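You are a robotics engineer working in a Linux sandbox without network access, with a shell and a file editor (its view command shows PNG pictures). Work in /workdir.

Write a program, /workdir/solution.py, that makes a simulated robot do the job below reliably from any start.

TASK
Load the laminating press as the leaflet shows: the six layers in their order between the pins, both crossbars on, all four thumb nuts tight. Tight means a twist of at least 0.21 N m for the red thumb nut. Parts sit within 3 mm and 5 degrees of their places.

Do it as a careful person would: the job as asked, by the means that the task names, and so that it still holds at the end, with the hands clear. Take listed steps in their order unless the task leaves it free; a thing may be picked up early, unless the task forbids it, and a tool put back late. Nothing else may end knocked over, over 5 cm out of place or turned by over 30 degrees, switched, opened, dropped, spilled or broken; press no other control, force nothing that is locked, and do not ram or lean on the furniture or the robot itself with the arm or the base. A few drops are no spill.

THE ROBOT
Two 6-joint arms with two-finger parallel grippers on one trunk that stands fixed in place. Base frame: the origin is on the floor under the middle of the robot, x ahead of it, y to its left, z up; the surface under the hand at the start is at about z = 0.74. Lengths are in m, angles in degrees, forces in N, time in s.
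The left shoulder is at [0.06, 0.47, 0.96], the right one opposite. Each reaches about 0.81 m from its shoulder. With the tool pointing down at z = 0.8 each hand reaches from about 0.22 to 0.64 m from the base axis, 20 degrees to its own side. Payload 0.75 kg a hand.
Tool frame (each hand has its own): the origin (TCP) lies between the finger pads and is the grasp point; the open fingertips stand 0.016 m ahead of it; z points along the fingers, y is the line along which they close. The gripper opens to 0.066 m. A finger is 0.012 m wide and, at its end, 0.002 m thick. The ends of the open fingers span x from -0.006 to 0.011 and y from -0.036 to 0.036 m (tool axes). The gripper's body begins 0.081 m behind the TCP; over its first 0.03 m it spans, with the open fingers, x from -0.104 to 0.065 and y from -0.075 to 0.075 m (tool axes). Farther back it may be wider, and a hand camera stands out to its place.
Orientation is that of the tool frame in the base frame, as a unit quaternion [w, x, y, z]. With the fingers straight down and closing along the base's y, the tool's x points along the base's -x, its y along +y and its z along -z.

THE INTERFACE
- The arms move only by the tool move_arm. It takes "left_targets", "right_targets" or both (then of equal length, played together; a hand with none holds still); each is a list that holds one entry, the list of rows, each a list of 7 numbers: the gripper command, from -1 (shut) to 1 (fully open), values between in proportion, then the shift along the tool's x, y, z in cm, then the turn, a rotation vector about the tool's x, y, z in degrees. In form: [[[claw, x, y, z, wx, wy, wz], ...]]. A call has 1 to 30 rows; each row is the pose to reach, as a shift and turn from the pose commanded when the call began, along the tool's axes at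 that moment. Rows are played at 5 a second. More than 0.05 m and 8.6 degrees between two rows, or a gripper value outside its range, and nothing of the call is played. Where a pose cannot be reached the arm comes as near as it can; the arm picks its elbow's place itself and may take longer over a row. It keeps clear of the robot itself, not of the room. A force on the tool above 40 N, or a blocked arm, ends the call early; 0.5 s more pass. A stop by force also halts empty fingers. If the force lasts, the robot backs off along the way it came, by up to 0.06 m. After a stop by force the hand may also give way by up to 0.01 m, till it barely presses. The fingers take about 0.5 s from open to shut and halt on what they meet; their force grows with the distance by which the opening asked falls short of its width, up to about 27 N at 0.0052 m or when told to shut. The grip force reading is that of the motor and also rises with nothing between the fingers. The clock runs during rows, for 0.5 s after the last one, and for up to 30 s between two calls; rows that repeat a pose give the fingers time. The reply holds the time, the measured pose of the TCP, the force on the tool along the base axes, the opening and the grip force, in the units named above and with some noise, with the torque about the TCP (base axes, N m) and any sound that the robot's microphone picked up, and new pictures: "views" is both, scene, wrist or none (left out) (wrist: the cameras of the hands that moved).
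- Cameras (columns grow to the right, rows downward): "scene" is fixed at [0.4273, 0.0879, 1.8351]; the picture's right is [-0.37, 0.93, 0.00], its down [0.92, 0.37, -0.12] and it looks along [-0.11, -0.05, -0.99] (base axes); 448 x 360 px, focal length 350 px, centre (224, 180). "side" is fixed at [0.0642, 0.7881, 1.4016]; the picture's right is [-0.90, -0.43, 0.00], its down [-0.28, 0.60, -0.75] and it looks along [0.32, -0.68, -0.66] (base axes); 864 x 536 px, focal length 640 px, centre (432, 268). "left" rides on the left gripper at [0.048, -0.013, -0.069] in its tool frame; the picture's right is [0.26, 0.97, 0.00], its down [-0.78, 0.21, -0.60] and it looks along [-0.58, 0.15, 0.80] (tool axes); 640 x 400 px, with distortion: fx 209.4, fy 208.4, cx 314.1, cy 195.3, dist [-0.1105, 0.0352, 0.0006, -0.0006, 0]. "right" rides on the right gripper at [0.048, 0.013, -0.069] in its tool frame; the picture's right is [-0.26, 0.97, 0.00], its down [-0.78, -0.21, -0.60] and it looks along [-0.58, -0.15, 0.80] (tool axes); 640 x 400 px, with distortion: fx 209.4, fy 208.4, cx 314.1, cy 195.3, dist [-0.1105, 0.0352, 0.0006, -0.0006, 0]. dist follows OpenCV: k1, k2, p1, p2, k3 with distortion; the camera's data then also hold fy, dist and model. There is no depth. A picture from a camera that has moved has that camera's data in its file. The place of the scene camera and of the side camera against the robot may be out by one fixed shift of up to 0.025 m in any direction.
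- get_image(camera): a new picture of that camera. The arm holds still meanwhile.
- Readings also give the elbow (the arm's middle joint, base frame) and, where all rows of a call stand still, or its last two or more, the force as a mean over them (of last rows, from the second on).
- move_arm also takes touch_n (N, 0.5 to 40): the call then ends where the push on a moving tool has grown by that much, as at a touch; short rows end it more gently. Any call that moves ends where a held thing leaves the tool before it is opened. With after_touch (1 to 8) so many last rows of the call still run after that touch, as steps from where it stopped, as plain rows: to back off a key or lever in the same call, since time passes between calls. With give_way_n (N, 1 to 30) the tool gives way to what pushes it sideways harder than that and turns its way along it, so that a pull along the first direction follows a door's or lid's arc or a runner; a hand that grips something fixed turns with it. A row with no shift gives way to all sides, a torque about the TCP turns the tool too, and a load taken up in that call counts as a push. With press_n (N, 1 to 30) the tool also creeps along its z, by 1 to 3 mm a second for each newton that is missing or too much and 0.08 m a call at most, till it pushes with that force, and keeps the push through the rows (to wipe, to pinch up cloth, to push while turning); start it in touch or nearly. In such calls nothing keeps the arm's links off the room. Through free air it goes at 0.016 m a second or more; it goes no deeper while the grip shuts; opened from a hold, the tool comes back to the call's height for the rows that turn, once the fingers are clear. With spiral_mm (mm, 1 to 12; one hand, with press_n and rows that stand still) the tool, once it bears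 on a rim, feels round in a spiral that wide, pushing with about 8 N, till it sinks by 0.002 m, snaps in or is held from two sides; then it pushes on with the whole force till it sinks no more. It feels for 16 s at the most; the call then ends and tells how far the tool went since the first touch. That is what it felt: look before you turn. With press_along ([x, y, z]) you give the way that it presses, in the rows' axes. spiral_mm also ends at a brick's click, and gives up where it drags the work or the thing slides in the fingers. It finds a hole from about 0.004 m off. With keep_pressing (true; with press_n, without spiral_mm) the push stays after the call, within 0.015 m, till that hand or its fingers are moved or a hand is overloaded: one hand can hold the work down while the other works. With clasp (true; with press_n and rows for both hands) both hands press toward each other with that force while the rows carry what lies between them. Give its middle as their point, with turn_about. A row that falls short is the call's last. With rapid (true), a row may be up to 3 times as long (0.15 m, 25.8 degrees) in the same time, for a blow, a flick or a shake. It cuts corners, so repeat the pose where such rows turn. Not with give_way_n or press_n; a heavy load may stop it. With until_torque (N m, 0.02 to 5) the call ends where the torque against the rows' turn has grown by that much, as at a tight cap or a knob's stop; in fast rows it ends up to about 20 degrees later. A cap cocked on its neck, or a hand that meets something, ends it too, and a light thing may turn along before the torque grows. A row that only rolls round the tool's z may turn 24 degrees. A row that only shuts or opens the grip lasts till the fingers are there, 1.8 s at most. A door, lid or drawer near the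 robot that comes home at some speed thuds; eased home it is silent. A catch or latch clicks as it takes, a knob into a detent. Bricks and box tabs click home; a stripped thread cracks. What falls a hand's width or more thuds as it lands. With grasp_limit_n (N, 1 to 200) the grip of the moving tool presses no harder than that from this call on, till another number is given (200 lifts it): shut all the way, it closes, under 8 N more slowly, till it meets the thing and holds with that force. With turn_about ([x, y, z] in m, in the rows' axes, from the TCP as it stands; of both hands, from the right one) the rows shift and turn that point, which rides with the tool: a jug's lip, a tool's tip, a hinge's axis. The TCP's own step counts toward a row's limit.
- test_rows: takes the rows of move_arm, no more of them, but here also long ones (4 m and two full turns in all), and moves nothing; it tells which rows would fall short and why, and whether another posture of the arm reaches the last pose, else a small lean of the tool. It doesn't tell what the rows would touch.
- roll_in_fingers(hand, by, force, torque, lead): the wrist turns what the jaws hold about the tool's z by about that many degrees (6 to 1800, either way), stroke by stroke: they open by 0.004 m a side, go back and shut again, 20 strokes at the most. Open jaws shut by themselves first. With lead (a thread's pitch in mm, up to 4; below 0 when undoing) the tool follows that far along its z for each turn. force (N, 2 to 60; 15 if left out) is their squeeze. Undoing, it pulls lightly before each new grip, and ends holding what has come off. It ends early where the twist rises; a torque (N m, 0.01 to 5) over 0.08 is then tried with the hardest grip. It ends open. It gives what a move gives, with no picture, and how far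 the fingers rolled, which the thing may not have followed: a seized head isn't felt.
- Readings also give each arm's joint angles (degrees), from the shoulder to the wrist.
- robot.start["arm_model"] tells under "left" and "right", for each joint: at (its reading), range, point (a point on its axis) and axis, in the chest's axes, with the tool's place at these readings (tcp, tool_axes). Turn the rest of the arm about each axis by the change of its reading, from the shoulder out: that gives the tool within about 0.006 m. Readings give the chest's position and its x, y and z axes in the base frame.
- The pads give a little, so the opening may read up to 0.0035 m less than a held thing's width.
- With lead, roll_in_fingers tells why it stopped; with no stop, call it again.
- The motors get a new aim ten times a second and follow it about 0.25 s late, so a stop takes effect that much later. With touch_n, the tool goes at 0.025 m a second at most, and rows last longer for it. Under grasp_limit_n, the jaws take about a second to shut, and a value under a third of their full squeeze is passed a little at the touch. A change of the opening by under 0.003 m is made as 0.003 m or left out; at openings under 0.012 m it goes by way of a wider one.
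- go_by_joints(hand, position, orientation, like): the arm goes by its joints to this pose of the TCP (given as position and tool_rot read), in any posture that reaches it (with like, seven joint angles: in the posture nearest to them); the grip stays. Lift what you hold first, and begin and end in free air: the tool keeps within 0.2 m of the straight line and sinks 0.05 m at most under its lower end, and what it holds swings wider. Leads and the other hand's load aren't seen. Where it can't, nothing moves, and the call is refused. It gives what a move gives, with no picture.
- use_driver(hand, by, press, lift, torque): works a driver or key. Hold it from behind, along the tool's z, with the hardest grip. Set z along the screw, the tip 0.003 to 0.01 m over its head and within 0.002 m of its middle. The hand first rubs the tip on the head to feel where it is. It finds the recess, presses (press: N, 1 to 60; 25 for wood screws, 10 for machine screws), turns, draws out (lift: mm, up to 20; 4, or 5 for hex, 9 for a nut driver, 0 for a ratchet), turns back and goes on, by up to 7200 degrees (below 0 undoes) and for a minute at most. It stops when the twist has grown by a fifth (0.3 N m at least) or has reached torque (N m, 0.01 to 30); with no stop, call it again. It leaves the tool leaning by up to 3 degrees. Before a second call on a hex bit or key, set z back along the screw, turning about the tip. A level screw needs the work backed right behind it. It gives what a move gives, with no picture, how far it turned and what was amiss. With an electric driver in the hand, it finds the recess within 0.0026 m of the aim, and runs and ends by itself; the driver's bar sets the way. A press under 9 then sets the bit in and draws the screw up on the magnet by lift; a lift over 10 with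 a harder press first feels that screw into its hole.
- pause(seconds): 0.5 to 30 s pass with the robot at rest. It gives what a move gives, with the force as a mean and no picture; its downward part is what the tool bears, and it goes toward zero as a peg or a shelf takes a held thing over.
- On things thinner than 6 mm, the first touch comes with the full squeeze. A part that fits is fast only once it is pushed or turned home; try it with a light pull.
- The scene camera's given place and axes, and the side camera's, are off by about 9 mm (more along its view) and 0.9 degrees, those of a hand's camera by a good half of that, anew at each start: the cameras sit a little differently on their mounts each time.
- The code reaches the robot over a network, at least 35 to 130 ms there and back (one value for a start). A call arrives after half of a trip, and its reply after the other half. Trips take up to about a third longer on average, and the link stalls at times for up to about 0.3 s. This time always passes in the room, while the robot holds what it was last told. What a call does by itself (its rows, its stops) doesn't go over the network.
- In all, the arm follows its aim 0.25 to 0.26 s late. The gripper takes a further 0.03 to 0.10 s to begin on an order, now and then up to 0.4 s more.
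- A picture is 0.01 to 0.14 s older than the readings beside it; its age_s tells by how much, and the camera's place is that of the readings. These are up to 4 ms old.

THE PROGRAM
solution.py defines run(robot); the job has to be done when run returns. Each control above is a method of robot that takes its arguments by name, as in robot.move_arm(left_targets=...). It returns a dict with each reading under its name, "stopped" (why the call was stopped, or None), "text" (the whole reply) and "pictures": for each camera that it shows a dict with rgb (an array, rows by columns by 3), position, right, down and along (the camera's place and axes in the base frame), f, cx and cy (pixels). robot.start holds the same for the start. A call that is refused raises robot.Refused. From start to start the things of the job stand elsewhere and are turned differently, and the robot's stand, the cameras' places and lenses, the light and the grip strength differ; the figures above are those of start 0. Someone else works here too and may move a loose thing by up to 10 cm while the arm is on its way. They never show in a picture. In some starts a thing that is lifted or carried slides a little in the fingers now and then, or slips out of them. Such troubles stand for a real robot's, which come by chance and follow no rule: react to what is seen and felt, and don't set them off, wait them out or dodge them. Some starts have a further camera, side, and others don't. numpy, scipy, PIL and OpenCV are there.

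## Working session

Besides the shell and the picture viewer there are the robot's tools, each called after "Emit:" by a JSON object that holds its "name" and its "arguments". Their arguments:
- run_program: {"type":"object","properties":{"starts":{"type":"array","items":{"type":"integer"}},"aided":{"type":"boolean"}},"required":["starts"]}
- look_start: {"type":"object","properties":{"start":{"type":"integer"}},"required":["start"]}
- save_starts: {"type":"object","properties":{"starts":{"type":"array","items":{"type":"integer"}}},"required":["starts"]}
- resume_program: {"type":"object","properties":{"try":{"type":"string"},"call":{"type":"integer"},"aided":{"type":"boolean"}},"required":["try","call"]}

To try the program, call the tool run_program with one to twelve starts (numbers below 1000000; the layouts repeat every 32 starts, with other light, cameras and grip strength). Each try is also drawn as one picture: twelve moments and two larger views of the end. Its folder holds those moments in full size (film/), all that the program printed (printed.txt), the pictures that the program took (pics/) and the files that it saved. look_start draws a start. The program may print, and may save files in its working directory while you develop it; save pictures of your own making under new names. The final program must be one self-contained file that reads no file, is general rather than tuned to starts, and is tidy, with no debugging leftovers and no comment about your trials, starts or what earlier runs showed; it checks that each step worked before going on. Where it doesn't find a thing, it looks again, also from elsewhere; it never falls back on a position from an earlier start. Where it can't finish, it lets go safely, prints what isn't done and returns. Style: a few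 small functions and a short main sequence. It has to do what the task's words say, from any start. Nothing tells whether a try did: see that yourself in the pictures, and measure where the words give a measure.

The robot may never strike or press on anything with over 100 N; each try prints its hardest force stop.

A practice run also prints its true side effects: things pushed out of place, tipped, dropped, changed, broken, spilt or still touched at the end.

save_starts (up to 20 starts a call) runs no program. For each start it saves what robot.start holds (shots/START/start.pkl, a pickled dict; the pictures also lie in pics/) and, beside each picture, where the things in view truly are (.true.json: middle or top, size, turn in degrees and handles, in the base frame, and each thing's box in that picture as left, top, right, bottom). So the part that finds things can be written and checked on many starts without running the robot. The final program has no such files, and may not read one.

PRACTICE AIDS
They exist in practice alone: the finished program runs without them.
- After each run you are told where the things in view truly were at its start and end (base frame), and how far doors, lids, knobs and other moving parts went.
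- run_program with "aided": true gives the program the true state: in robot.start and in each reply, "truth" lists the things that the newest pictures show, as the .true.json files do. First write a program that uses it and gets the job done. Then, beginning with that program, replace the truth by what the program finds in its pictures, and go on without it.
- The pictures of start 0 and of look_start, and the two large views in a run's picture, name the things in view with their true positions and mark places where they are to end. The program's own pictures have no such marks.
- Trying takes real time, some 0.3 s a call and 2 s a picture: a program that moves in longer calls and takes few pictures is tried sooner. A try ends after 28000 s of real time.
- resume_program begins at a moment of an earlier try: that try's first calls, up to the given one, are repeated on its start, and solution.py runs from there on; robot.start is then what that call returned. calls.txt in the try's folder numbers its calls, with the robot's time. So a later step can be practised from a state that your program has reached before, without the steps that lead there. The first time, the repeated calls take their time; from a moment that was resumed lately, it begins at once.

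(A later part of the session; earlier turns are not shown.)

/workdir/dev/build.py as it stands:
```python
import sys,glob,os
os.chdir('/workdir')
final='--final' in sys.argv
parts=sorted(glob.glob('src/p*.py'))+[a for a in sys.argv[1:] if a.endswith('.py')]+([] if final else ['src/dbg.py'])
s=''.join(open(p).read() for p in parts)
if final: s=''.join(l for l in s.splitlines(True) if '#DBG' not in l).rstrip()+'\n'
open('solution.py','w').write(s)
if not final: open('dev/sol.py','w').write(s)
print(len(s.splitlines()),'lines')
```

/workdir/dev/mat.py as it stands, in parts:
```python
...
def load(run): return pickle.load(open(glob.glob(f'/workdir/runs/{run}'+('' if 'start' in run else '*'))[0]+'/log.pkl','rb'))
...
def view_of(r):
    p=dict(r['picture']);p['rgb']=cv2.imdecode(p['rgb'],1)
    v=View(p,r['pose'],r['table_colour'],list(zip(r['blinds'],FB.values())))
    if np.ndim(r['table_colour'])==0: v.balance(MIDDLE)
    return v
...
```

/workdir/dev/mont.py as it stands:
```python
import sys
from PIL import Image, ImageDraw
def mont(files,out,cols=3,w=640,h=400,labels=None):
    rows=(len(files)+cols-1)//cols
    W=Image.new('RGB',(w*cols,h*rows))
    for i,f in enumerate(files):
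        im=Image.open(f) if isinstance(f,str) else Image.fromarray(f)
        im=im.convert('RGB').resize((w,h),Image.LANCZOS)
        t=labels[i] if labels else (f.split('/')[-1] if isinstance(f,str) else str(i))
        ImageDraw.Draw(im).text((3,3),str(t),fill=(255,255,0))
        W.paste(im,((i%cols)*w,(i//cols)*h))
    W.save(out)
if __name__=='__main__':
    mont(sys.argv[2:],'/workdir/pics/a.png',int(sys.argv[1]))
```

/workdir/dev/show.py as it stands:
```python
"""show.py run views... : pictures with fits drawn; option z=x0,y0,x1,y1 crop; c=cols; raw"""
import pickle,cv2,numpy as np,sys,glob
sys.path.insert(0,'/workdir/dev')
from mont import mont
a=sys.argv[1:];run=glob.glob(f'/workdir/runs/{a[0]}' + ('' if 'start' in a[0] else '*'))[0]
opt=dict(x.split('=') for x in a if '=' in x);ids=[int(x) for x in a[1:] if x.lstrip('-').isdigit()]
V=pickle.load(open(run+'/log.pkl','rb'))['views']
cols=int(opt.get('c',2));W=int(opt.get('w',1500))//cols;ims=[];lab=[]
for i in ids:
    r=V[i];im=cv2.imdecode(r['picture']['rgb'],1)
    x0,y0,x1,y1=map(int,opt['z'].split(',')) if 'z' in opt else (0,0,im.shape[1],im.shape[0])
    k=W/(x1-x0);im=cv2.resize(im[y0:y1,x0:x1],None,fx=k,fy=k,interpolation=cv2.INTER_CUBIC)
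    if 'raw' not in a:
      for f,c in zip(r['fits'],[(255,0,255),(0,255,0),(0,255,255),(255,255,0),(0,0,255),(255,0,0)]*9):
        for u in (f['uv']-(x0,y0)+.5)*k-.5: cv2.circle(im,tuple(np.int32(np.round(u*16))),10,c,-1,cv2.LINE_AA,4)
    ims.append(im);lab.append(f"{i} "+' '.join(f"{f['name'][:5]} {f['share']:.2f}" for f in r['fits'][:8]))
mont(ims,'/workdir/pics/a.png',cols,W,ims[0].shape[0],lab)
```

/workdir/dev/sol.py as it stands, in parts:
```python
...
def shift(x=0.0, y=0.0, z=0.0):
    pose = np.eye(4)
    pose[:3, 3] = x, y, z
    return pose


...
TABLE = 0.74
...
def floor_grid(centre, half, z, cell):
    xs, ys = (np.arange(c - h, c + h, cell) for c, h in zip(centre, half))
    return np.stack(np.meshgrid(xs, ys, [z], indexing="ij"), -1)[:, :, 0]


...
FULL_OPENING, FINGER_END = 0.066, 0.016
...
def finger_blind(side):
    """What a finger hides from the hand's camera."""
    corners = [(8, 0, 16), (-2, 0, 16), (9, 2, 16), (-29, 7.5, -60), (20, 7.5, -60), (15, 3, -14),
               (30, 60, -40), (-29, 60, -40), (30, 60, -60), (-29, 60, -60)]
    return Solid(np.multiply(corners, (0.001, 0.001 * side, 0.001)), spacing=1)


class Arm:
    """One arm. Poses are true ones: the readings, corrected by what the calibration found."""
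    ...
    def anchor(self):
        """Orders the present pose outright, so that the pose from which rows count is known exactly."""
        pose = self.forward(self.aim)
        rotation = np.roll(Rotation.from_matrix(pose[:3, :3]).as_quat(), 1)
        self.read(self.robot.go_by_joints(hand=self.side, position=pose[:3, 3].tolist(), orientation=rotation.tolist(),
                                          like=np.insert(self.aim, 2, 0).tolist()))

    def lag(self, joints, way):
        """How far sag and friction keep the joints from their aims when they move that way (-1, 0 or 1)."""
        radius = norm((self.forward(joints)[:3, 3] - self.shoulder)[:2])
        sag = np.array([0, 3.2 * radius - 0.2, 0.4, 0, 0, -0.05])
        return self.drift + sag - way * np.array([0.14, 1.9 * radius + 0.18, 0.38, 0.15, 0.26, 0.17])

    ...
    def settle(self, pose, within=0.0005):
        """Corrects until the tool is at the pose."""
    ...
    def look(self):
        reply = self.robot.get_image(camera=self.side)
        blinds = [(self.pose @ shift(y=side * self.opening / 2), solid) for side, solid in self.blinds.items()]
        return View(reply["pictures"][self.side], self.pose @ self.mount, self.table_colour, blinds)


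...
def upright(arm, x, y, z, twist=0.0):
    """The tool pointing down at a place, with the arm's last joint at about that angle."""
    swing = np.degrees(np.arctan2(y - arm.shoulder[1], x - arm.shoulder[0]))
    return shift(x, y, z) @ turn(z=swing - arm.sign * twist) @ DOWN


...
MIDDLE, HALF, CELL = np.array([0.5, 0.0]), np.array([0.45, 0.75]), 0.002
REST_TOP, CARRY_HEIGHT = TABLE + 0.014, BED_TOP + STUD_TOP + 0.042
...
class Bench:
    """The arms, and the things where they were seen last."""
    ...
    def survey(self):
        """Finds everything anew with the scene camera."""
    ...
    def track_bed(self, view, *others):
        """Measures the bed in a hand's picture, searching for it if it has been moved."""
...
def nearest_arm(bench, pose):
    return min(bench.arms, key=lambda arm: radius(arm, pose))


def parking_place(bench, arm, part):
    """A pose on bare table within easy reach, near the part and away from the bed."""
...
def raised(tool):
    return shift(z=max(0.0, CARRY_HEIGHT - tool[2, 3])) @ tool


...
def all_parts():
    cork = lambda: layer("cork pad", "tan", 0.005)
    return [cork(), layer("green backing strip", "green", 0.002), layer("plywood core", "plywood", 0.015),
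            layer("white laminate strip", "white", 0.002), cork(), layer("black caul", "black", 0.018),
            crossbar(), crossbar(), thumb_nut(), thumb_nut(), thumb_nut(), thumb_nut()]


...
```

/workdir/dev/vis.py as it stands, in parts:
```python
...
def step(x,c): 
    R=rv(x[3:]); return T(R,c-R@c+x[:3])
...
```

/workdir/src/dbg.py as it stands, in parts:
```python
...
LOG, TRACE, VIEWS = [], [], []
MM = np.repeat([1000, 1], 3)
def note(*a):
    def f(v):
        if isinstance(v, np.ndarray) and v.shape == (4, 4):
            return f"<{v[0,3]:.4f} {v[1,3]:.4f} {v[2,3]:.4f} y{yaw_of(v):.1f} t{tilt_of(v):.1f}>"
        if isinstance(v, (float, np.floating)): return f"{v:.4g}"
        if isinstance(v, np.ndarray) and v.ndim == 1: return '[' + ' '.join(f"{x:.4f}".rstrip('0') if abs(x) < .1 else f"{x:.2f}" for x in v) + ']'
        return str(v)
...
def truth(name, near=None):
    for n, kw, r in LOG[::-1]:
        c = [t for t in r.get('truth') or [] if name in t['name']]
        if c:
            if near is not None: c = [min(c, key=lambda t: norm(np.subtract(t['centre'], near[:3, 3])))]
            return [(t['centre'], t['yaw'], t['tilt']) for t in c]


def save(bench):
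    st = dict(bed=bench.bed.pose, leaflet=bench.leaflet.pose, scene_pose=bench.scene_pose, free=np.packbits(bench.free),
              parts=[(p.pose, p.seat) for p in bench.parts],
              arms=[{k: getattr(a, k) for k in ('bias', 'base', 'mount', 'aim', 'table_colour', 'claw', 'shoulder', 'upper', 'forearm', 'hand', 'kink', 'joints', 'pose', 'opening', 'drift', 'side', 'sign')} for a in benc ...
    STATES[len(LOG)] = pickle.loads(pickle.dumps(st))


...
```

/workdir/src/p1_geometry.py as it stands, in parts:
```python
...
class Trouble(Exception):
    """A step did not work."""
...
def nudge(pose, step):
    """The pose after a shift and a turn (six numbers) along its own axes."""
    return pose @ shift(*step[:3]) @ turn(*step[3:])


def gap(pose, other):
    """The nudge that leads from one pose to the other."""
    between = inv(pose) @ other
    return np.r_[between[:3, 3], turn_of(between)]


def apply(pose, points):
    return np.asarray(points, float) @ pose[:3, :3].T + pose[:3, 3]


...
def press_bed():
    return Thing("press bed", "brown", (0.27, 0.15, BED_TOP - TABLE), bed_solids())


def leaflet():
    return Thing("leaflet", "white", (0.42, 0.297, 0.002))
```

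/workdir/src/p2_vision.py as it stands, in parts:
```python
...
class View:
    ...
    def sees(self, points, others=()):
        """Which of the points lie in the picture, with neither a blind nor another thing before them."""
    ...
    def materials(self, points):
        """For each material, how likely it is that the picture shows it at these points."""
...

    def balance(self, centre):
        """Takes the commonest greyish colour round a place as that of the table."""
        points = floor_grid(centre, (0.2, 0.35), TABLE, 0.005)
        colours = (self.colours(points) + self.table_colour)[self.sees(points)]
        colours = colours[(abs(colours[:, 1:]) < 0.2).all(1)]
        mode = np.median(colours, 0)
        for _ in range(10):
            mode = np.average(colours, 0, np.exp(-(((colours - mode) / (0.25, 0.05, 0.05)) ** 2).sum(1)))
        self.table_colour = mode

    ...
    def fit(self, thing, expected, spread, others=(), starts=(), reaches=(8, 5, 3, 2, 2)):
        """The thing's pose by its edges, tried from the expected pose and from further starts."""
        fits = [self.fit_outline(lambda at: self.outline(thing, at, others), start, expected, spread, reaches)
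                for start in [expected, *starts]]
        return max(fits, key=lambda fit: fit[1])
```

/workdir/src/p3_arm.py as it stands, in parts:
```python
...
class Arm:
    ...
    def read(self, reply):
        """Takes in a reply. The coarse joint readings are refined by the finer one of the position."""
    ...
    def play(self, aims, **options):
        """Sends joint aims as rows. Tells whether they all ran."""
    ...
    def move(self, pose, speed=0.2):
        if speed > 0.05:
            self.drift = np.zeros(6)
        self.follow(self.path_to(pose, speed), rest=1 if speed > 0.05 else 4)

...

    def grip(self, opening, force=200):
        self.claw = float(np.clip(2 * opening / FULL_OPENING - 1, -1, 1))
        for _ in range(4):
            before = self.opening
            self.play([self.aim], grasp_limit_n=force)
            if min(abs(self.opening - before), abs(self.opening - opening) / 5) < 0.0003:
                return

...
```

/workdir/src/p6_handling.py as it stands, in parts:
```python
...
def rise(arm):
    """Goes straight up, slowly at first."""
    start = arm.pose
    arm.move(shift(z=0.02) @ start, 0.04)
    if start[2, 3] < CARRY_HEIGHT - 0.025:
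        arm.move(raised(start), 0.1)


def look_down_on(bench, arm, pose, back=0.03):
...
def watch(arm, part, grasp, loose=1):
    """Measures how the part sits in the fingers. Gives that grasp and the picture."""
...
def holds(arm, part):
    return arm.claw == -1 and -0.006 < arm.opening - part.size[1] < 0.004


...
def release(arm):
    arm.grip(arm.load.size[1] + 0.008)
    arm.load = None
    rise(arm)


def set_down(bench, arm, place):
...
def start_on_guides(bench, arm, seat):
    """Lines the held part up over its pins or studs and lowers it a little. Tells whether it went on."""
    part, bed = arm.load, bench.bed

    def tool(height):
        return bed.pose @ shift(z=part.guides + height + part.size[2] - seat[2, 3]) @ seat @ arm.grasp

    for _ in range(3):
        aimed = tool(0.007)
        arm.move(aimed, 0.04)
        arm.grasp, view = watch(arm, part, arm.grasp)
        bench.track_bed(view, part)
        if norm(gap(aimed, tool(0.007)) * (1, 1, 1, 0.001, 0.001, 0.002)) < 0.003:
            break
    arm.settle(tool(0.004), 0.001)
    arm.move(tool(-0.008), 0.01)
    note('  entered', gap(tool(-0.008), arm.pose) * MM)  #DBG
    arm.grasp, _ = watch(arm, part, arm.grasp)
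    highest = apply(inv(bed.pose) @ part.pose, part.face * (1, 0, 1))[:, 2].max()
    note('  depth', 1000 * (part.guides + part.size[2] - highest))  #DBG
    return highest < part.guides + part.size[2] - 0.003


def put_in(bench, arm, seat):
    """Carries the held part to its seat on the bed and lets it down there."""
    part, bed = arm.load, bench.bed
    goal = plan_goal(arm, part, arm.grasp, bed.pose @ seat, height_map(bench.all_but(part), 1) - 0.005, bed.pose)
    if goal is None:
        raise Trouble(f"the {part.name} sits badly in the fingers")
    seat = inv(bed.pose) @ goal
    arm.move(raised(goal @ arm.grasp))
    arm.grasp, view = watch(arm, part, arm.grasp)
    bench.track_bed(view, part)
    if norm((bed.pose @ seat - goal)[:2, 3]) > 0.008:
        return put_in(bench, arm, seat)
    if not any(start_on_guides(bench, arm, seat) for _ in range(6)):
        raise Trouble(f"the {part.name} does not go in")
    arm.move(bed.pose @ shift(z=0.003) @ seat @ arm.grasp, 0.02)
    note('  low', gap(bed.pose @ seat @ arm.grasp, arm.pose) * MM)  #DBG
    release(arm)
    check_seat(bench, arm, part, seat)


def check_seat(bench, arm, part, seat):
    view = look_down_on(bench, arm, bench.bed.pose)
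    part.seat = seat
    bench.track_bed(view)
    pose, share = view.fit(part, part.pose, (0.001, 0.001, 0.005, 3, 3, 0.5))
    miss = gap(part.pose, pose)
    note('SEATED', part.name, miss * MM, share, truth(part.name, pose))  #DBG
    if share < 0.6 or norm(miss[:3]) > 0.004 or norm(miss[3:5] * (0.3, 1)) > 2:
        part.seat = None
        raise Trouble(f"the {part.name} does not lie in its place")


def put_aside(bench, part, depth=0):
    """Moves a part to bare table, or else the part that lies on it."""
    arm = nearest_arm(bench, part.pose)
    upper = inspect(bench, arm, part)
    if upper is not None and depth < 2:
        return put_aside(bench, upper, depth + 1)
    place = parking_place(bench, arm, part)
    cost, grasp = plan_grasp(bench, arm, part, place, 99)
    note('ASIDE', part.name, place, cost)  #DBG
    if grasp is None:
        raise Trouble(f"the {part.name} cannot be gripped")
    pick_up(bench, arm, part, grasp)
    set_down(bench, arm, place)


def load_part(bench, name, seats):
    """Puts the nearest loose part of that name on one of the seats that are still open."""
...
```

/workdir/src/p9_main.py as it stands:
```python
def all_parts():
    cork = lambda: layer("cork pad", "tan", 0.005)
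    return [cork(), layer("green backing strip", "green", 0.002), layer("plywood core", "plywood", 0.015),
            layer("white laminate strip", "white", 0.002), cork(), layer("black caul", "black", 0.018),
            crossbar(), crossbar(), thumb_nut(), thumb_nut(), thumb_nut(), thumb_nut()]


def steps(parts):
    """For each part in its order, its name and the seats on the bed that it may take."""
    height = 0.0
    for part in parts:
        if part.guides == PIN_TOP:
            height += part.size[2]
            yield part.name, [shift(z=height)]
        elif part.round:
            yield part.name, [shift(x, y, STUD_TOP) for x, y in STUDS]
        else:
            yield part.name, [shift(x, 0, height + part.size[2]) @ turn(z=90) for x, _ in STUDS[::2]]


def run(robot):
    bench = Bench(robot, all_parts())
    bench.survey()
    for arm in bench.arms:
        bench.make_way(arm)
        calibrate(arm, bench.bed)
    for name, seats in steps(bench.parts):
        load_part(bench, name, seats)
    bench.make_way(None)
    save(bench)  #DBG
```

```bash
cd /workdir && python3 dev/show.py 013 42 48 c=2 && ls runs/013*
```

```text
calls.txt
film
film.png
log.pkl
pics
printed.txt
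solution.py
trace.txt
```

View /workdir/pics/a.png

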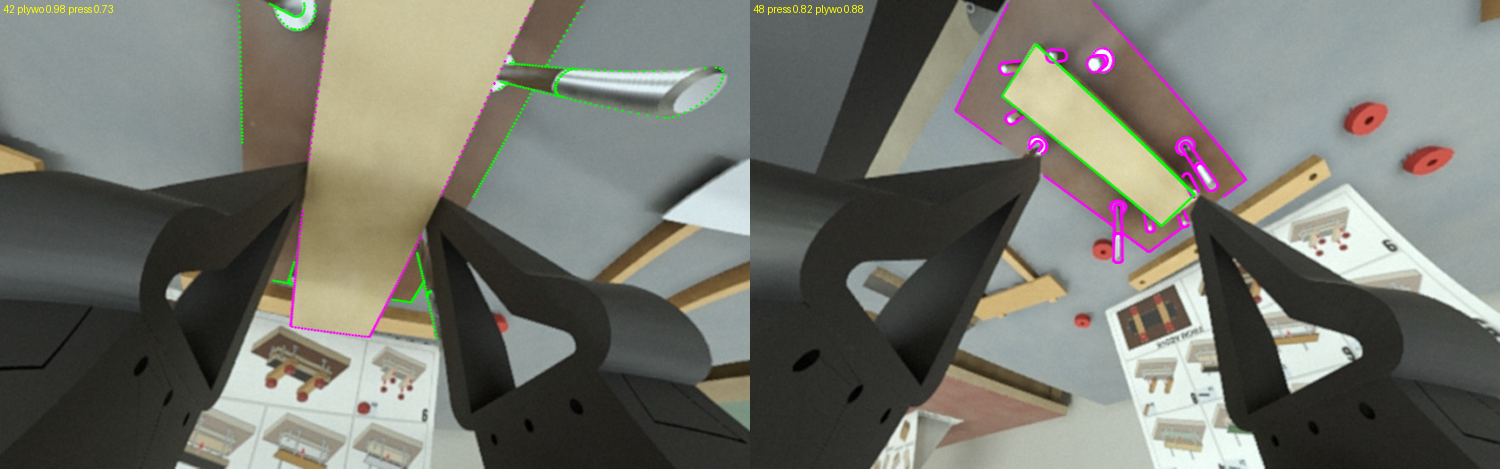

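```bash
cd /workdir && cat > dev/off.py <<'EOF'
import sys; sys.path.insert(0,'/workdir/dev')
from mat import *
def thing(name,pose=None):
    t=press_bed() if name=='press bed' else leaflet() if name=='leaflet' else next(p for p in all_parts() if p.name==name)
    t.pose=pose; return t
EOF
cat > /tmp/t.py <<'EOF'
from off import *
V=load('013')['views']
for i in (19,37,48):
    v=view_of(V[i]); f=V[i]['fits'][-1]; t=thing(f['name']); bed=thing('press bed',V[i]['fits'][0]['pose'])
    for sp,re in (((.001,.001,.0005,.3,.3,.5),(3,2,2)),((.001,.001,.005,3,3,.5),(3,2,2)),((.001,.001,.005,3,3,.5),(8,5,3,2,2))):
        p,s=v.fit(t,f['expected'],sp,reaches=re); print(i,gap(f['expected'],p)*MM,s)
    for d in ((0,0,.0055,0,3,0),(0,0,.0055,0,-3,0),(0,0,.005,12,0,0),(0,0,.005,-12,0,0)):
        e=nudge(f['expected'],-np.array(d));p,s=v.fit(t,e,(.001,.001,.0005,.3,.3,.5),reaches=(3,2,2)); print('   wrong',d,gap(e,p)*MM,s)
EOF
PYTHONPATH=dev python3 /tmp/t.py
```

```text
Traceback (most recent call last):
  File "/tmp/t.py", line 1, in <module>
    from off import *
  File "/workdir/dev/off.py", line 2, in <module>
    from mat import *
  File "/workdir/dev/mat.py", line 2, in <module>
    import pickle,cv2,numpy as np,sys,glob
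ModuleNotFoundError: No module named 'cv2'
```

```bash
cd /workdir && echo $PYTHONPATH; cp /tmp/t.py dev/t.py; python3 dev/t.py
```

```text
19 [ 0.3919 -0.1306 -0.2308  0.0189  0.0222  0.1002] 0.9580262409514564
19 [ 0.7901  0.043  -1.1546  1.133   0.7614  0.2865] 0.970509215636372
19 [ 0.7898  0.0415 -1.1408  1.1245  0.7624  0.2867] 0.9705080108710804
   wrong (0, 0, 0.0055, 0, 3, 0) [ 0.4787  0.8435  0.2371  0.1223  0.0848 -0.311 ] 0.8435913491453424
   wrong (0, 0, 0.0055, 0, -3, 0) [ 0.2662  0.9571  0.3573  0.1783 -0.1097  0.6261] 0.8573870760548965
   wrong (0, 0, 0.005, 12, 0, 0) [ 0.8823 -0.0558  0.0838  0.0646  0.0218 -0.3637] 0.42930601815758046
   wrong (0, 0, 0.005, -12, 0, 0) [ 0.7704  0.3784 -0.1673 -0.0228  0.0793  0.1022] 0.8712593962378238
37 [ 0.1369 -0.1336 -0.4251 -0.1194  0.003  -0.0782] 0.9646853865847091
37 [ 0.0845  0.2126 -1.5662 -0.3186 -0.4754 -0.2206] 0.964567285179136
37 [ 0.0833  0.2172 -1.5756 -0.3077 -0.4863 -0.2213] 0.9645628439005041
   wrong (0, 0, 0.0055, 0, 3, 0) [-0.3928  1.2169  0.4394  0.1422  0.1341 -0.8272] 0.9392315727402925
   wrong (0, 0, 0.0055, 0, -3, 0) [ 0.0236  1.1886  0.1881  0.0589 -0.1554  0.5987] 0.8986702094859983
   wrong (0, 0, 0.005, 12, 0, 0) [-0.01   -0.4853  0.0243  0.0315 -0.0115 -0.0832] 0.6495625625355976
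   wrong (0, 0, 0.005, -12, 0, 0) [-0.0753  1.3882 -0.1524 -0.0346 -0.0271 -0.1975] 0.7096937375853039
48 [ 0.4645 -0.5599  0.1451 -0.0245 -0.0678 -0.044 ] 0.8621936582122358
48 [ 0.4165 -0.4831  0.0996  0.3889 -0.175  -0.1024] 0.7398951129520016
48 [ 1.4113  0.6608 -5.1404  8.9801  0.7858  0.0885] 0.8834782054465747
   wrong (0, 0, 0.0055, 0, 3, 0) [ 0.6036  0.2452  0.3739 -0.0417 -0.0457 -0.394 ] 0.6583956005097986
   wrong (0, 0, 0.0055, 0, -3, 0) [ 0.4258  0.3252  0.2281 -0.0577 -0.0256  0.398 ] 0.5786554504426525
   wrong (0, 0, 0.005, 12, 0, 0) [ 0.813  -1.1224 -0.0043  0.0545 -0.022  -0.022 ] 0.34956524304597614
   wrong (0, 0, 0.005, -12, 0, 0) [ 0.9374  0.4166 -0.246  -0.0356  0.0981 -0.042 ] 0.8579658538007728
```

```bash
cd /workdir && python3 - <<'EOF'
import re
p='src/p3_arm.py';s=open(p).read()
s=s.replace('''    def grip(self, opening, force=200):''','''    def wiggle(self):
        """Circles the wrist a little, so that a part that bears on a rim finds its way in."""
        self.play([self.aim + 0.8 * np.sin(t / 6) * np.r_[0, 0, 0, np.cos(t), np.sin(t), np.sin(1.7 * t)]
                   for t in np.linspace(0, 6 * np.pi, 25)] + [self.aim] * 2)

    def grip(self, opening, force=200):''')
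open(p,'w').write(s)
p='src/p6_handling.py';s=open(p).read()
a=s.index("    arm.move(tool(-0.008), 0.01)");b=s.index("def put_in")
s=s[:a]+'''    arm.move(tool(-0.008), 0.01)
    note('  entered', gap(tool(-0.008), arm.pose) * MM)  #DBG
    arm.wiggle()
    note('  wiggled', gap(tool(-0.008), arm.pose) * MM)  #DBG
    return height_over_bed(bench, arm) < part.guides + part.size[2] - 0.003


def height_over_bed(bench, arm):
    """How high the held part's top stands, at its higher end."""
    arm.grasp, _ = watch(arm, arm.load, arm.grasp)
    note('  depth', 1000 * (arm.load.guides + arm.load.size[2] - apply(inv(bench.bed.pose) @ arm.load.pose, arm.load.face * (1, 0, 1))[:, 2].max()))  #DBG
    return apply(inv(bench.bed.pose) @ arm.load.pose, arm.load.face * (1, 0, 1))[:, 2].max()


'''+s[b:]
a=s.index("    note('  low'");b=s.index("def put_aside")
s=s[:a]+'''    note('  low', gap(bed.pose @ seat @ arm.grasp, arm.pose) * MM)  #DBG
    if height_over_bed(bench, arm) > seat[2, 3] + 0.008:
        raise Trouble(f"the {part.name} does not go down")
    release(arm)
    check_seat(bench, arm, part, seat)


def check_seat(bench, arm, part, seat):
    view = look_down_on(bench, arm, bench.bed.pose)
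    part.seat = seat
    bench.track_bed(view)
    pose, share = view.fit(part, part.pose, (0.001, 0.001, 0.001, 0.3, 0.3, 0.5), reaches=(3, 2, 2))
    note('SEATED', part.name, gap(part.pose, pose) * MM, share, view.shows(part), truth(part.name, pose))  #DBG
    if share < 0.5 or view.shows(part) < 0.3:
        part.seat = None
        raise Trouble(f"the {part.name} does not lie in its place")


'''+s[b:]
s=s.rstrip('\n')+'''


def let_go(bench):
    """Puts down what a hand still holds and takes both hands clear."""
    for arm in bench.arms:
        if arm.load is not None and holds(arm, arm.load):
            rise(arm)
            set_down(bench, arm, parking_place(bench, arm, arm.load))
        elif arm.pose[2, 3] < CARRY_HEIGHT - 0.01:
            arm.grip(arm.opening + 0.008)
            rise(arm)
        arm.load = None


def attempt(bench, step, *arguments):
    """Runs a step. When it fails, everything is looked for anew and the step is tried again."""
    for tries_left in range(5, -1, -1):
        try:
            return step(bench, *arguments)
        except (Trouble, bench.robot.Refused) as trouble:
            note('TROUBLE', trouble)  #DBG
            print('TROUBLE', len(LOG), trouble)  #DBG
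            if not tries_left:
                raise
            let_go(bench)
            bench.survey()


'''
open(p,'w').write(s)
p='src/p2_vision.py';s=open(p).read()
s=s.replace('''    def balance(self, centre):''','''    def shows(self, thing):
        """How much of what is seen of the thing's top has the thing's colour."""
        points = apply(thing.pose, thing.face)
        seen = self.sees(points)
        return (self.materials(points)[thing.colour] * seen).sum() / max(1, seen.sum())

    def balance(self, centre):''')
open(p,'w').write(s)
p='src/p9_main.py';s=open(p).read()
s=s.replace("        load_part(bench, name, seats)\n","        attempt(bench, load_part, name, seats)\n        save(bench)  #DBG\n")
open(p,'w').write(s)
EOF
python3 dev/build.py
```

```text
1247 lines
```

Emit:
{"name": "run_program", "arguments": {"starts": [0], "aided": true}}

```text
start 0: the program ran to its end; ended at 1226 s after 553 calls; force stops 0; side effects: none; picture: runs/014_start0/film.png
truly, at the start (base frame, m): press bed middle [0.347, 0.044, 0.8], turned 9.0 degrees; cork pad middle [0.428, 0.392, 0.756], turned -82.0 degrees; green backing strip middle [0.273, -0.25, 0.755], turned -104.0 degrees; plywood core middle [0.292, 0.344, 0.763], turned 150.0 degrees; white laminate strip middle [0.27, 0.37, 0.755], turned -82.0 degrees; cork pad middle [0.433, -0.29, 0.756], turned -104.0 degrees; black caul middle [0.285, -0.252, 0.765], turned 102.0 degrees; beech crossbar middle [0.528, 0.132, 0.749], turned -86.0 degrees; beech crossbar middle [0.538, -0.037, 0.749], turned -88.0 degrees; red thumb nut middle [0.595, 0.295, 0.749], turned 92.0 degrees; red thumb nut middle [0.494, 0.248, 0.749], turned 86.0 degrees; red thumb nut middle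 [0.451, -0.089, 0.749], turned -55.0 degrees; red thumb nut middle [0.561, -0.246, 0.749], turned -83.0 degrees; batten rest middle [0.349, 0.381, 0.747], turned -82.0 degrees; batten rest middle [0.355, -0.271, 0.747], turned -104.0 degrees; leaflet middle [0.671, 0.011, 0.873], turned -90.0 degrees
truly, at the end (base frame, m): press bed middle [0.342, 0.015, 0.8], turned 3.0 degrees; cork pad middle [0.342, 0.015, 0.772], turned 3.0 degrees; green backing strip middle [0.343, 0.015, 0.776], turned -177.0 degrees; plywood core middle [0.342, 0.016, 0.784], turned -177.0 degrees; white laminate strip middle [0.343, 0.016, 0.793], turned 3.0 degrees; cork pad middle [0.343, 0.015, 0.796], turned -177.0 degrees; black caul middle [0.342, 0.015, 0.807], turned 3.0 degrees; beech crossbar middle [0.288, 0.013, 0.825], turned -87.0 degrees; beech crossbar middle [0.397, 0.017, 0.825], turned -87.0 degrees; red thumb nut middle [0.395, 0.068, 0.851], turned 137.0 degrees; red thumb nut middle [0.285, 0.062, 0.851], turned -114.0 degrees; red thumb nut middle [0.29, -0.038, 0.851], turned 106.0 degrees; red thumb nut middle [0.4, -0.032, 0.851], turned -100.0 degrees
```

```bash
cd /workdir && grep -E 'entered|wiggled|depth|SEATED|PLAN|DRAG|TEXT|ASIDE|cpu' runs/014*/trace.txt | cut -c1-200
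```

```text
41 v13: PLAN cork pad left 0.3829 0.5169 0.1471 <-0.0030 0.0000 0.0100 y-0.0 t0.0> None
57 v17:   entered [-0.0057 -0.29 0.46 0.0967 -0.0141 -0.0066]
58 v17:   wiggled [0.38 0.21 3.05 -0.12 0.0086 -0.0274]
59 v18:   depth 10.12
61 v19:   depth 35.08
66 v20: SEATED cork pad [0.54 -0.17 -0.32 0.0371 0.0512 0.0579] 0.9637 0.9237 [([0.346, 0.045, 0.772], 9.0, 0)]
80 v22: DRAGGED left [-0.0078 -0.029 0.] <0.3803 0.0281 0.7703 y8.1 t0.2> <0.3794 0.0154 0.7706 y4.8 t0.1> 0.5773
99 v25: DRAGGED right [-0.0085 -0.0085 0.] <0.3794 0.0156 0.7705 y4.8 t0.0> <0.3737 0.0065 0.7707 y5.8 t0.1> 0.5667
105 v27: PLAN green backing strip right 0.3055 0.5673 0 None black caul
107 v28: ASIDE black caul <0.3600 -0.4700 0.7580 y0.0 t0.0> 0.118
126 v32: PLAN green backing strip right 0.3058 0.5673 0.0573 <0.0030 0.0000 0.0130 y180.0 t0.0> None
142 v36:   entered [-0.18 0.27 -0.96 0.0012 -0.023 0.0857]
143 v36:   wiggled [1.04 -0.48 3.12 0.23 0.27 -0.0086]
144 v37:   depth 10.42
146 v38:   depth 33.26
151 v39: SEATED green backing strip [-0.39 0.26 -0.46 -0.13 -0.17 0.23] 0.9425 0.8716 [([0.341, 0.023, 0.776], -173.0, 0)]
156 v40: PLAN plywood core left 0.2702 0.531 0.006059 <-0.0030 0.0000 0.0060 y-0.0 t0.0> None
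171 v44:   entered [0.21 0.46 2.44 -0.26 0.30 0.18]
172 v44:   wiggled [-0.22 0.41 5.16 0.16 0.20 0.16]
173 v45:   depth 11.56
175 v46:   depth 31.15
180 v47: SEATED plywood core [0.27 -0.70 0.34 -0.087 -0.13 0.0098] 0.9162 0.8298 [([0.34, 0.024, 0.784], -174.0, 0)]
182 v48: PLAN white laminate strip left 0.2379 0.5312 0.1195 <-0.0030 0.0000 0.0130 y-0.0 t0.0> None
200 v52:   entered [-0.52 -0.22 -1.39 0.0704 0.0274 0.0024]
201 v52:   wiggled [1.37 0.22 2.49 -0.0961 0.13 0.15]
202 v53:   depth 3.549
204 v54:   depth 14.24
209 v55: SEATED white laminate strip [0.20 -0.30 0.42 0.18 -0.0458 -0.0056] 0.9823 0.8126 [([0.34, 0.023, 0.793], 6.0, 0)]
214 v56: PLAN cork pad right 0.413 0.5667 0.09081 <0.0030 0.0000 0.0100 y180.0 t0.0> None
232 v61:   entered [0.97 0.0727 1.28 0.15 -0.0843 0.026]
233 v61:   wiggled [1.41 0.16 4.66 0.28 0.13 0.13]
234 v62:   depth 11.05
236 v63:   depth 12.32
241 v64: SEATED cork pad [0.23 -0.19 -0.45 -0.0715 -0.10 0.0046] 0.7546 0.9212 [([0.341, 0.023, 0.796], -174.0, 0)]
243 v65: PLAN black caul right 0.2711 0.5667 0.002377 <0.0030 0.0000 0.0060 y180.0 t0.0> None
260 v69:   entered [-0.38 -0.38 1.29 0.0009 0.18 -0.0745]
261 v69:   wiggled [-0.28 -0.0495 4.02 0.0931 0.0024 -0.11]
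262 v70:   depth 11.82
264 v71:   depth 7.564
269 v72: SEATED black caul [-0.0974 0.12 -0.97 -0.0186 0.0637 -0.13] 0.9265 0.5625 [([0.34, 0.023, 0.808], 6.0, 0)]
275 v73: PLAN crossbar left 0.5821 0.5092 0.1057 <-0.0030 0.0000 0.0060 y-0.0 t0.0> None
292 v77:   entered [-0.50 -0.35 -0.28 -0.0072 0.0322 0.0613]
293 v77:   wiggled [0.26 -1.05 3.39 0.0242 0.16 0.12]
294 v78:   depth 11.38
296 v79:   depth 39.74
301 v80: SEATED crossbar [0.93 -0.72 0.14 0.0007 0.0108 -0.23] 0.9642 0.7969 [([0.286, 0.018, 0.825], -84.0, 0)]
315 v82: DRAGGED left [-0.0062 -0.0232 0.] <0.3736 0.0070 0.7702 y5.7 t0.1> <0.3750 -0.0004 0.7703 y2.8 t0.2> 0.5933
334 v85: DRAGGED left [-0.006 -0.0104 0.] <0.3753 -0.0002 0.7705 y2.6 t0.0> <0.3752 -0.0011 0.7706 y2.4 t0.2> 0.5927
353 v88: DRAGGED left [-0.0085 -0.0085 0.] <0.3753 -0.0011 0.7705 y2.3 t0.0> <0.3756 -0.0013 0.7702 y2.3 t0.1> 0.5924
372 v91: DRAGGED left [-0.0085 -0.0085 0.] <0.3753 -0.0010 0.7705 y2.3 t0.0> <0.3752 -0.0012 0.7704 y2.4 t0.1> 0.5924
379 v93: PLAN crossbar right 0.6445 0.5926 3.62 <-0.0021 0.0022 0.0060 y-177.4 t19.6> None
396 v97:   entered [0.45 -0.16 -0.0557 0.22 -0.0176 -0.10]
397 v97:   wiggled [1.51 0.60 2.94 -0.0585 0.16 0.20]
398 v98:   depth 10.42
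400 v99:   depth 39.4
405 v100: SEATED crossbar [-1.04 0.45 -0.94 -0.10 -0.0422 -0.17] 0.9559 0.7688 [([0.397, 0.017, 0.825], -87.0, 0)]
411 v101: PLAN thumb nut left 0.4946 0.4687 0.01036 <0.0026 -0.0015 0.0070 y150.0 t0.0> None
427 v105:   entered [2.05 0.29 -6.67 -0.0455 0.66 0.0453]
428 v105:   wiggled [3.06 0.75 -6.47 -0.44 1.16 -0.0654]
429 v106:   depth 1.228
435 v107:   entered [1.36 0.64 -6.68 -0.0796 0.57 0.0572]
436 v107:   wiggled [2.50 0.53 -6.75 -0.29 1.05 -0.17]
437 v108:   depth 0.9394
444 v109:   entered [0.20 0.57 -6.00 0.0209 0.26 -0.0669]
445 v109:   wiggled [-0.77 -0.49 3.81 -0.21 -0.40 -0.0021]
446 v110:   depth 11.78
448 v111:   depth 15.27
454 v112: SEATED thumb nut [0.0676 0.46 0.22 0.0196 0.0082 -0.0009] 0.9734 0.9482 [([0.285, 0.062, 0.851], -114.0, 0)]
460 v113: PLAN thumb nut right 0.5454 0.4901 0.09467 <0.0000 0.0030 0.0070 y-90.0 t0.0> None
477 v117:   entered [0.23 -0.18 -0.0319 0.0615 -0.0902 0.0113]
478 v117:   wiggled [-0.80 0.0258 2.33 -0.25 -0.28 -0.31]
479 v118:   depth 10.22
481 v119:   depth 14.9
487 v120: SEATED thumb nut [0.0111 -0.18 -0.11 -0.0475 0.0171 0.0012] 0.9026 0.9637 [([0.29, -0.038, 0.851], 106.0, 0)]
489 v121: PLAN thumb nut right 0.5477 0.554 0.04401 <0.0030 0.0000 0.0070 y180.0 t0.0> None
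509 v125:   entered [-0.76 0.42 -1.62 0.0781 0.0467 -0.12]
510 v125:   wiggled [-0.26 -0.73 3.20 0.27 0.12 -0.0195]
511 v126:   depth 11.01
513 v127:   depth 16.54
518 v128: SEATED thumb nut [0.20 0.70 0.43 -0.014 0.0038 -0.0003] 0.8825 0.9571 [([0.4, -0.032, 0.851], -100.0, 0)]
524 v129: PLAN thumb nut left 0.5701 0.5275 0.00171 <0.0029 -0.0008 0.0070 y165.0 t0.0> None
541 v133:   entered [-0.17 0.0569 0.50 0.27 0.12 0.11]
542 v133:   wiggled [-0.73 0.47 2.81 -0.0819 -0.0912 0.0223]
543 v134:   depth 10.77
545 v135:   depth 14.94
550 v136: SEATED thumb nut [0.25 -0.82 0.35 -0.0145 -0.0111 0.001] 0.9431 0.9967 [([0.395, 0.068, 0.851], 137.0, 0)]
553 v136: cpu 53.86
```

View /workdir/runs/014_start0/film.png

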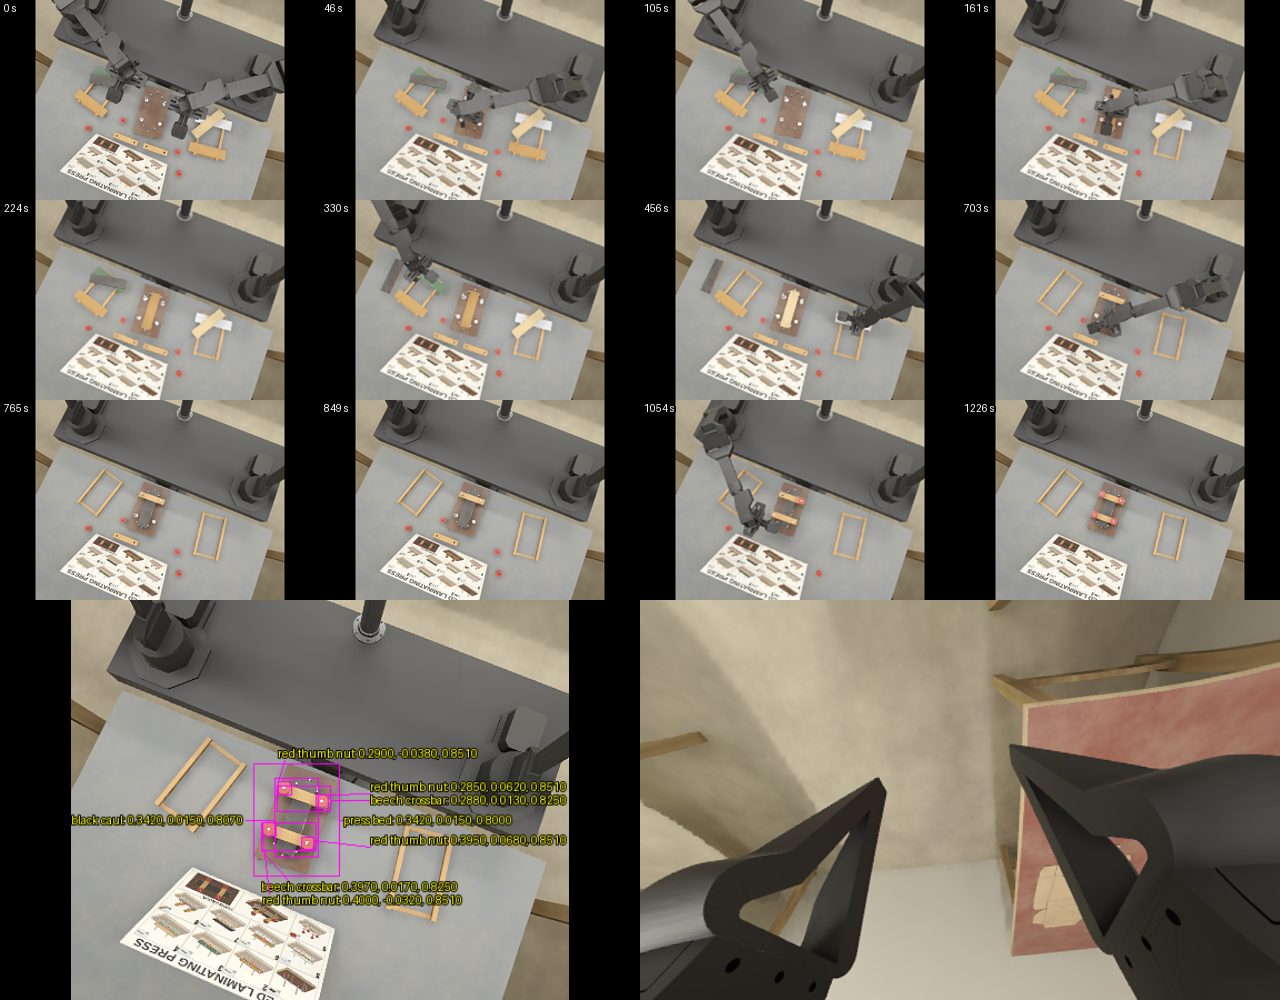

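```bash
cd /workdir && cat > dev/build.py <<'EOF'
"""build.py [exp.py] [--final] [resume=RUN:CALL]"""
import sys,glob,os,pickle,base64,zlib
os.chdir('/workdir')
final='--final' in sys.argv
parts=sorted(glob.glob('src/p*.py'))+[a for a in sys.argv[1:] if a.endswith('.py')]+([] if final else ['src/dbg.py'])
s=''.join(open(p).read() for p in parts)
if final: s=''.join(l for l in s.splitlines(True) if '#DBG' not in l).rstrip()+'\n'
if not final: open('dev/sol.py','w').write(s)
for a in sys.argv:
    if a.startswith('resume='):
        run,call=a[7:].split(':')
        st=pickle.load(open(glob.glob(f'runs/{run}'+('' if 'start' in run else '*'))[0]+'/log.pkl','rb'))['states']
        if int(call) not in st: print(sorted(st))
        s+=f"\nSTATE = {base64.b64encode(zlib.compress(pickle.dumps(st[int(call)])))!r}\n"
open('solution.py','w').write(s)
print(len(s.splitlines()),'lines')
EOF
cat >> src/dbg.py <<'EOF'


def restore(robot, st=None):
    import base64, zlib
    st = st or pickle.loads(zlib.decompress(base64.b64decode(STATE)))
    b = Bench.__new__(Bench)
    b.robot, b.bed, b.leaflet, b.parts, b.arms = robot, press_bed(), leaflet(), all_parts(), []
    b.bed.pose, b.leaflet.pose, b.scene_pose = st['bed'], st['leaflet'], st['scene_pose']
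    shape = floor_grid(MIDDLE, HALF, TABLE, CELL).shape[:2]
    b.free = np.unpackbits(st['free'])[:shape[0] * shape[1]].reshape(shape) > 0
    for p, (pose, seat) in zip(b.parts, st['parts']): p.pose, p.seat = pose, seat
    for d in st['arms']:
        a = Arm.__new__(Arm); a.__dict__.update(d); a.robot = robot; a.load = a.grasp = None
        a.blinds = {side: finger_blind(side) for side in (-1, 1)}
        b.arms.append(a)
    return b
EOF
cat > dev/e7.py <<'EOF'


def run(robot):
    bench = restore(robot)
    nuts = [p for p in bench.parts if p.round]
    for nut, tq in zip(nuts[:2], (0.07, 0.3)):
        arm = nearest_arm(bench, nut.pose)
        bench.track_bed(look_down_on(bench, arm, bench.bed.pose))
        tool = upright(arm, *(nut.pose[:3, 3] + (0, 0, FINGER_END - 0.009)))
        arm.grip(0.044)
        arm.move(raised(tool))
        arm.move(shift(z=0.02) @ tool, 0.04)
        bench.track_bed(arm.look())
        tool = upright(arm, *(nut.pose[:3, 3] + (0, 0, FINGER_END - 0.009)))
        arm.move(tool, 0.03)
        arm.settle(tool, 0.0007)
        arm.look().fit(nut, nut.pose, (0.002, 0.002, 0.005, 1, 1, 0.01))
        for k in range(4):
            note('before', gap(tool, arm.pose) * MM, arm.joints - arm.aim)
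            r = robot.roll_in_fingers(hand=arm.side, by=720, lead=1.25, torque=tq)
            arm.read(r)
            note('ROLL', r['time_s'], gap(tool, arm.pose) * MM, arm.opening, r[arm.side + '_ft_torque'], r['stopped'])
            view = arm.look()
            bench.track_bed(view)
            pose, share = view.fit(nut, nut.pose, (0.002, 0.002, 0.005, 1, 1, 0.01))
            note('nut', gap(nut.pose, pose) * MM, share, truth('nut', pose), truth('bed'))
        arm.aim = arm.joints - arm.lag(arm.joints, 0)
        arm.anchor()
        arm.grip(0.044)
        rise(arm)
EOF
python3 dev/build.py dev/e7.py resume=014:553
```

```text
1295 lines
```

Emit:
{"name": "resume_program", "arguments": {"try": "014_start0", "call": 553, "aided": true}}

```text
start 0: the program ran to its end; ended at 1566 s after 50 calls; force stops 0; side effects: none; picture: runs/015_start0/film.png
truly, at the start (base frame, m): press bed middle [0.347, 0.044, 0.8], turned 9.0 degrees; cork pad middle [0.428, 0.392, 0.756], turned -82.0 degrees; green backing strip middle [0.273, -0.25, 0.755], turned -104.0 degrees; plywood core middle [0.292, 0.344, 0.763], turned 150.0 degrees; white laminate strip middle [0.27, 0.37, 0.755], turned -82.0 degrees; cork pad middle [0.433, -0.29, 0.756], turned -104.0 degrees; black caul middle [0.285, -0.252, 0.765], turned 102.0 degrees; beech crossbar middle [0.528, 0.132, 0.749], turned -86.0 degrees; beech crossbar middle [0.538, -0.037, 0.749], turned -88.0 degrees; red thumb nut middle [0.595, 0.295, 0.749], turned 92.0 degrees; red thumb nut middle [0.494, 0.248, 0.749], turned 86.0 degrees; red thumb nut middle [0.451, -0.089, 0.749], turned -55.0 degrees; red thumb nut middle [0.561, -0.246, 0.749], turned -83.0 degrees; batten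 rest middle [0.349, 0.381, 0.747], turned -82.0 degrees; batten rest middle [0.355, -0.271, 0.747], turned -104.0 degrees; leaflet middle [0.671, 0.011, 0.873], turned -90.0 degrees
truly, at the end (base frame, m): press bed middle [0.343, 0.021, 0.8], turned 2.0 degrees; cork pad middle [0.342, 0.022, 0.772], turned 2.0 degrees; green backing strip middle [0.343, 0.021, 0.776], turned -178.0 degrees; plywood core middle [0.342, 0.022, 0.784], turned -178.0 degrees; white laminate strip middle [0.343, 0.022, 0.793], turned 2.0 degrees; cork pad middle [0.343, 0.022, 0.796], turned -178.0 degrees; black caul middle [0.343, 0.022, 0.807], turned 2.0 degrees; beech crossbar middle [0.289, 0.02, 0.825], turned -89.0 degrees; beech crossbar middle [0.397, 0.023, 0.825], turned -88.0 degrees; red thumb nut middle [0.396, 0.073, 0.85], turned -87.0 degrees; red thumb nut middle [0.286, 0.07, 0.851], turned -115.0 degrees; red thumb nut middle [0.289, -0.03, 0.851], turned 18.0 degrees; red thumb nut middle [0.399, -0.027, 0.851], turned -101.0 degrees; batten rest middle [0.355, -0.271, 0.747], turned -104.0 degrees; leaflet middle [0.671, 0.011, 0.873], turned -90.0 degrees
```

```bash
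cd /workdir && cat runs/015*/trace.txt | cut -c1-420
```

```text
3 v0:   bed [-0.17 0.0667 0.0466 -0.0799 0.0257 0.005] 0.9315
7 v1:   bed [-0.29 0.40 0.18 -0.35 0.17 -0.37] 0.9299
9 v2: before [-0.45 0.35 0.32 -0.0554 -0.0106 -0.0007] [0.0121 0.41 -0.12 -0.19 0.28 -0.05]
10 v2:   TEXT roll_in_fingers fingers rolled: 153.0 | strokes: 5 | stopped: the arm has no room for the strokes
10 v2: ROLL 1276 [0.11 -0.31 0.91 0.29 0.99 174.76] 0.0296 [-0.4, 0.04, 0.09] the arm has no room for the strokes
11 v3:   bed [-0.13 0.24 0.59 0.0049 0.16 0.74] 0.8503
11 v3: nut [-0.24 0.40 -0.35 0.0617 -0.0022 -0.] 0.9115 [([0.394, 0.069, 0.851], -13.0, 0)] [([0.342, 0.016, 0.8], 3.0, 0)]
11 v3: before [0.11 -0.31 0.91 0.29 0.99 174.76] [0.31 0.52 -0.20 -0.79 0.50 -174.35]
12 v3:   TEXT roll_in_fingers fingers rolled: 3.0 | strokes: 3 | stopped: the arm has no room for the strokes
12 v3: ROLL 1304 [1.62 -0.76 0.94 0.78 1.81 175.04] 0.0296 [0.13, 0.16, 0.05] the arm has no room for the strokes
13 v4:   bed [-0.0896 0.18 0.73 -0.0945 0.14 -0.0968] 0.8585
13 v4: nut [-0.42 0.17 -0.0679 0.13 -0.0714 0.] 0.8673 [([0.394, 0.069, 0.851], -15.0, 0)] [([0.342, 0.016, 0.8], 3.0, 0)]
13 v4: before [1.62 -0.76 0.94 0.78 1.81 175.04] [0.55 0.47 -0.10 -1.31 0.81 -174.25]
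14 v4:   TEXT roll_in_fingers fingers rolled: 61.0 | strokes: 3 | stopped: the arm has no room for the strokes
14 v4: ROLL 1370 [1.12 -0.76 15.06 -0.0623 2.51 121.81] 0.0293 [-0.14, -0.06, -0.01] the arm has no room for the strokes
15 v5:   bed [0.0632 0.0113 0.50 0.15 -0.0586 0.19] 0.889
15 v5: nut [-0.0049 -0.0758 -0.18 -0.23 0.15 0.] 0.9344 [([0.394, 0.069, 0.85], -75.0, 0)] [([0.342, 0.016, 0.8], 3.0, 0)]
15 v5: before [1.12 -0.76 15.06 -0.0623 2.51 121.81] [0.79 1.86 0.17 -1.99 -0.41 -120.55]
16 v5:   TEXT roll_in_fingers fingers rolled: 10.0 | strokes: 3 | stopped: the arm has no room for the strokes
16 v5: ROLL 1398 [0.95 -0.70 15.14 1.14 3.14 175.83] 0.0293 [0.12, 0.39, 0.03] the arm has no room for the strokes
17 v6:   bed [-0.13 -0.0688 0.46 -0.004 0.20 -0.16] 0.8633
17 v6: nut [-0.42 0.60 -0.41 -0.19 -0.13 0.] 0.9099 [([0.394, 0.069, 0.85], -85.0, 0)] [([0.342, 0.016, 0.8], 3.0, 0)]
28 v7:   bed [-0.0475 0.19 0.16 0.0782 0.20 0.20] 0.9317
32 v8:   bed [-0.24 0.26 0.15 0.0498 0.37 0.0579] 0.8111
38 v9: before [0.40 0.0759 -1.32 -0.0136 0.21 -0.0568] [0.0014 1.35 -0.18 0.0005 0.60 -0.0861]
39 v9:   TEXT roll_in_fingers fingers rolled: 150.0 | strokes: 2 | stopped: the grip shut on nothing
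39 v9: ROLL 1491 [-2.31 2.03 25.37 -0.61 0.37 17.21] 0.0513 [0.01, 0.15, 0.16] the grip shut on nothing
40 v10:   bed [0.14 0.32 0.30 -0.28 0.15 0.0283] 0.8856
40 v10: nut [-0.27 0.18 -0.94 -0.58 0.24 -0.] 0.9293 [([0.29, -0.037, 0.851], -43.0, 0)] [([0.342, 0.016, 0.8], 3.0, 0)]
40 v10: before [-2.31 2.03 25.37 -0.61 0.37 17.21] [-0.0561 4.03 0.58 0.72 -2.82 16.81]
41 v10:   TEXT roll_in_fingers fingers rolled: 0.0 | strokes: 0 | stopped: the jaws are shut, and hold nothing
41 v10: ROLL 1494 [-2.08 2.24 25.94 -0.78 0.41 17.03] 0.0509 [0.02, 0.06, 0.15] the jaws are shut, and hold nothing
42 v11:   bed [-0.0702 0.0122 0.17 -0.19 0.20 -0.0436] 0.8874
42 v11: nut [-0.24 0.0865 -0.78 -0.59 0.31 -0.] 0.9294 [([0.29, -0.037, 0.851], -43.0, 0)] [([0.342, 0.016, 0.8], 3.0, 0)]
42 v11: before [-2.08 2.24 25.94 -0.78 0.41 17.03] [-0.0972 4.05 0.68 0.90 -2.93 16.51]
43 v11:   TEXT roll_in_fingers fingers rolled: 33.0 | strokes: 2 | stopped: the grip shut on nothing
43 v11: ROLL 1545 [15.93 23.17 35.99 -0.65 1.83 40.61] 0.0141 [0.33, -0.23, -0.02] the grip shut on nothing
44 v12:   bed [0.46 -0.62 0.93 0.0071 0.0139 -1.61] 0.4522
44 v12:   bed [2.25 0.031 0.14 0.0268 0.0281 1.31] 0.578
44 v12: nut [-0. 0. 0. 0. 0. 0.] 0 [([0.399, -0.027, 0.851], -101.0, 0)] [([0.343, 0.021, 0.8], 2.0, 0)]
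44 v12: before [15.93 23.17 35.99 -0.65 1.83 40.61] [2.34 2.80 5.11 1.51 -5.03 42.21]
45 v12:   TEXT roll_in_fingers fingers rolled: 0.0 | strokes: 1 | stopped: the grip shut on nothing
45 v12: ROLL 1560 [15.48 35.12 35.82 -1.23 2.18 70.42] 0 [0.26, -0.1, -0.02] the grip shut on nothing
46 v13:   bed [-0.23 -0.0275 -0.34 0.0017 -0.0251 -0.0752] 0.8714
46 v13: nut [0. 0. 0. -0. -0. 0.] 0 [([0.399, -0.027, 0.851], -101.0, 0)] [([0.343, 0.021, 0.8], 2.0, 0)]
50 v13: cpu 1.744
```

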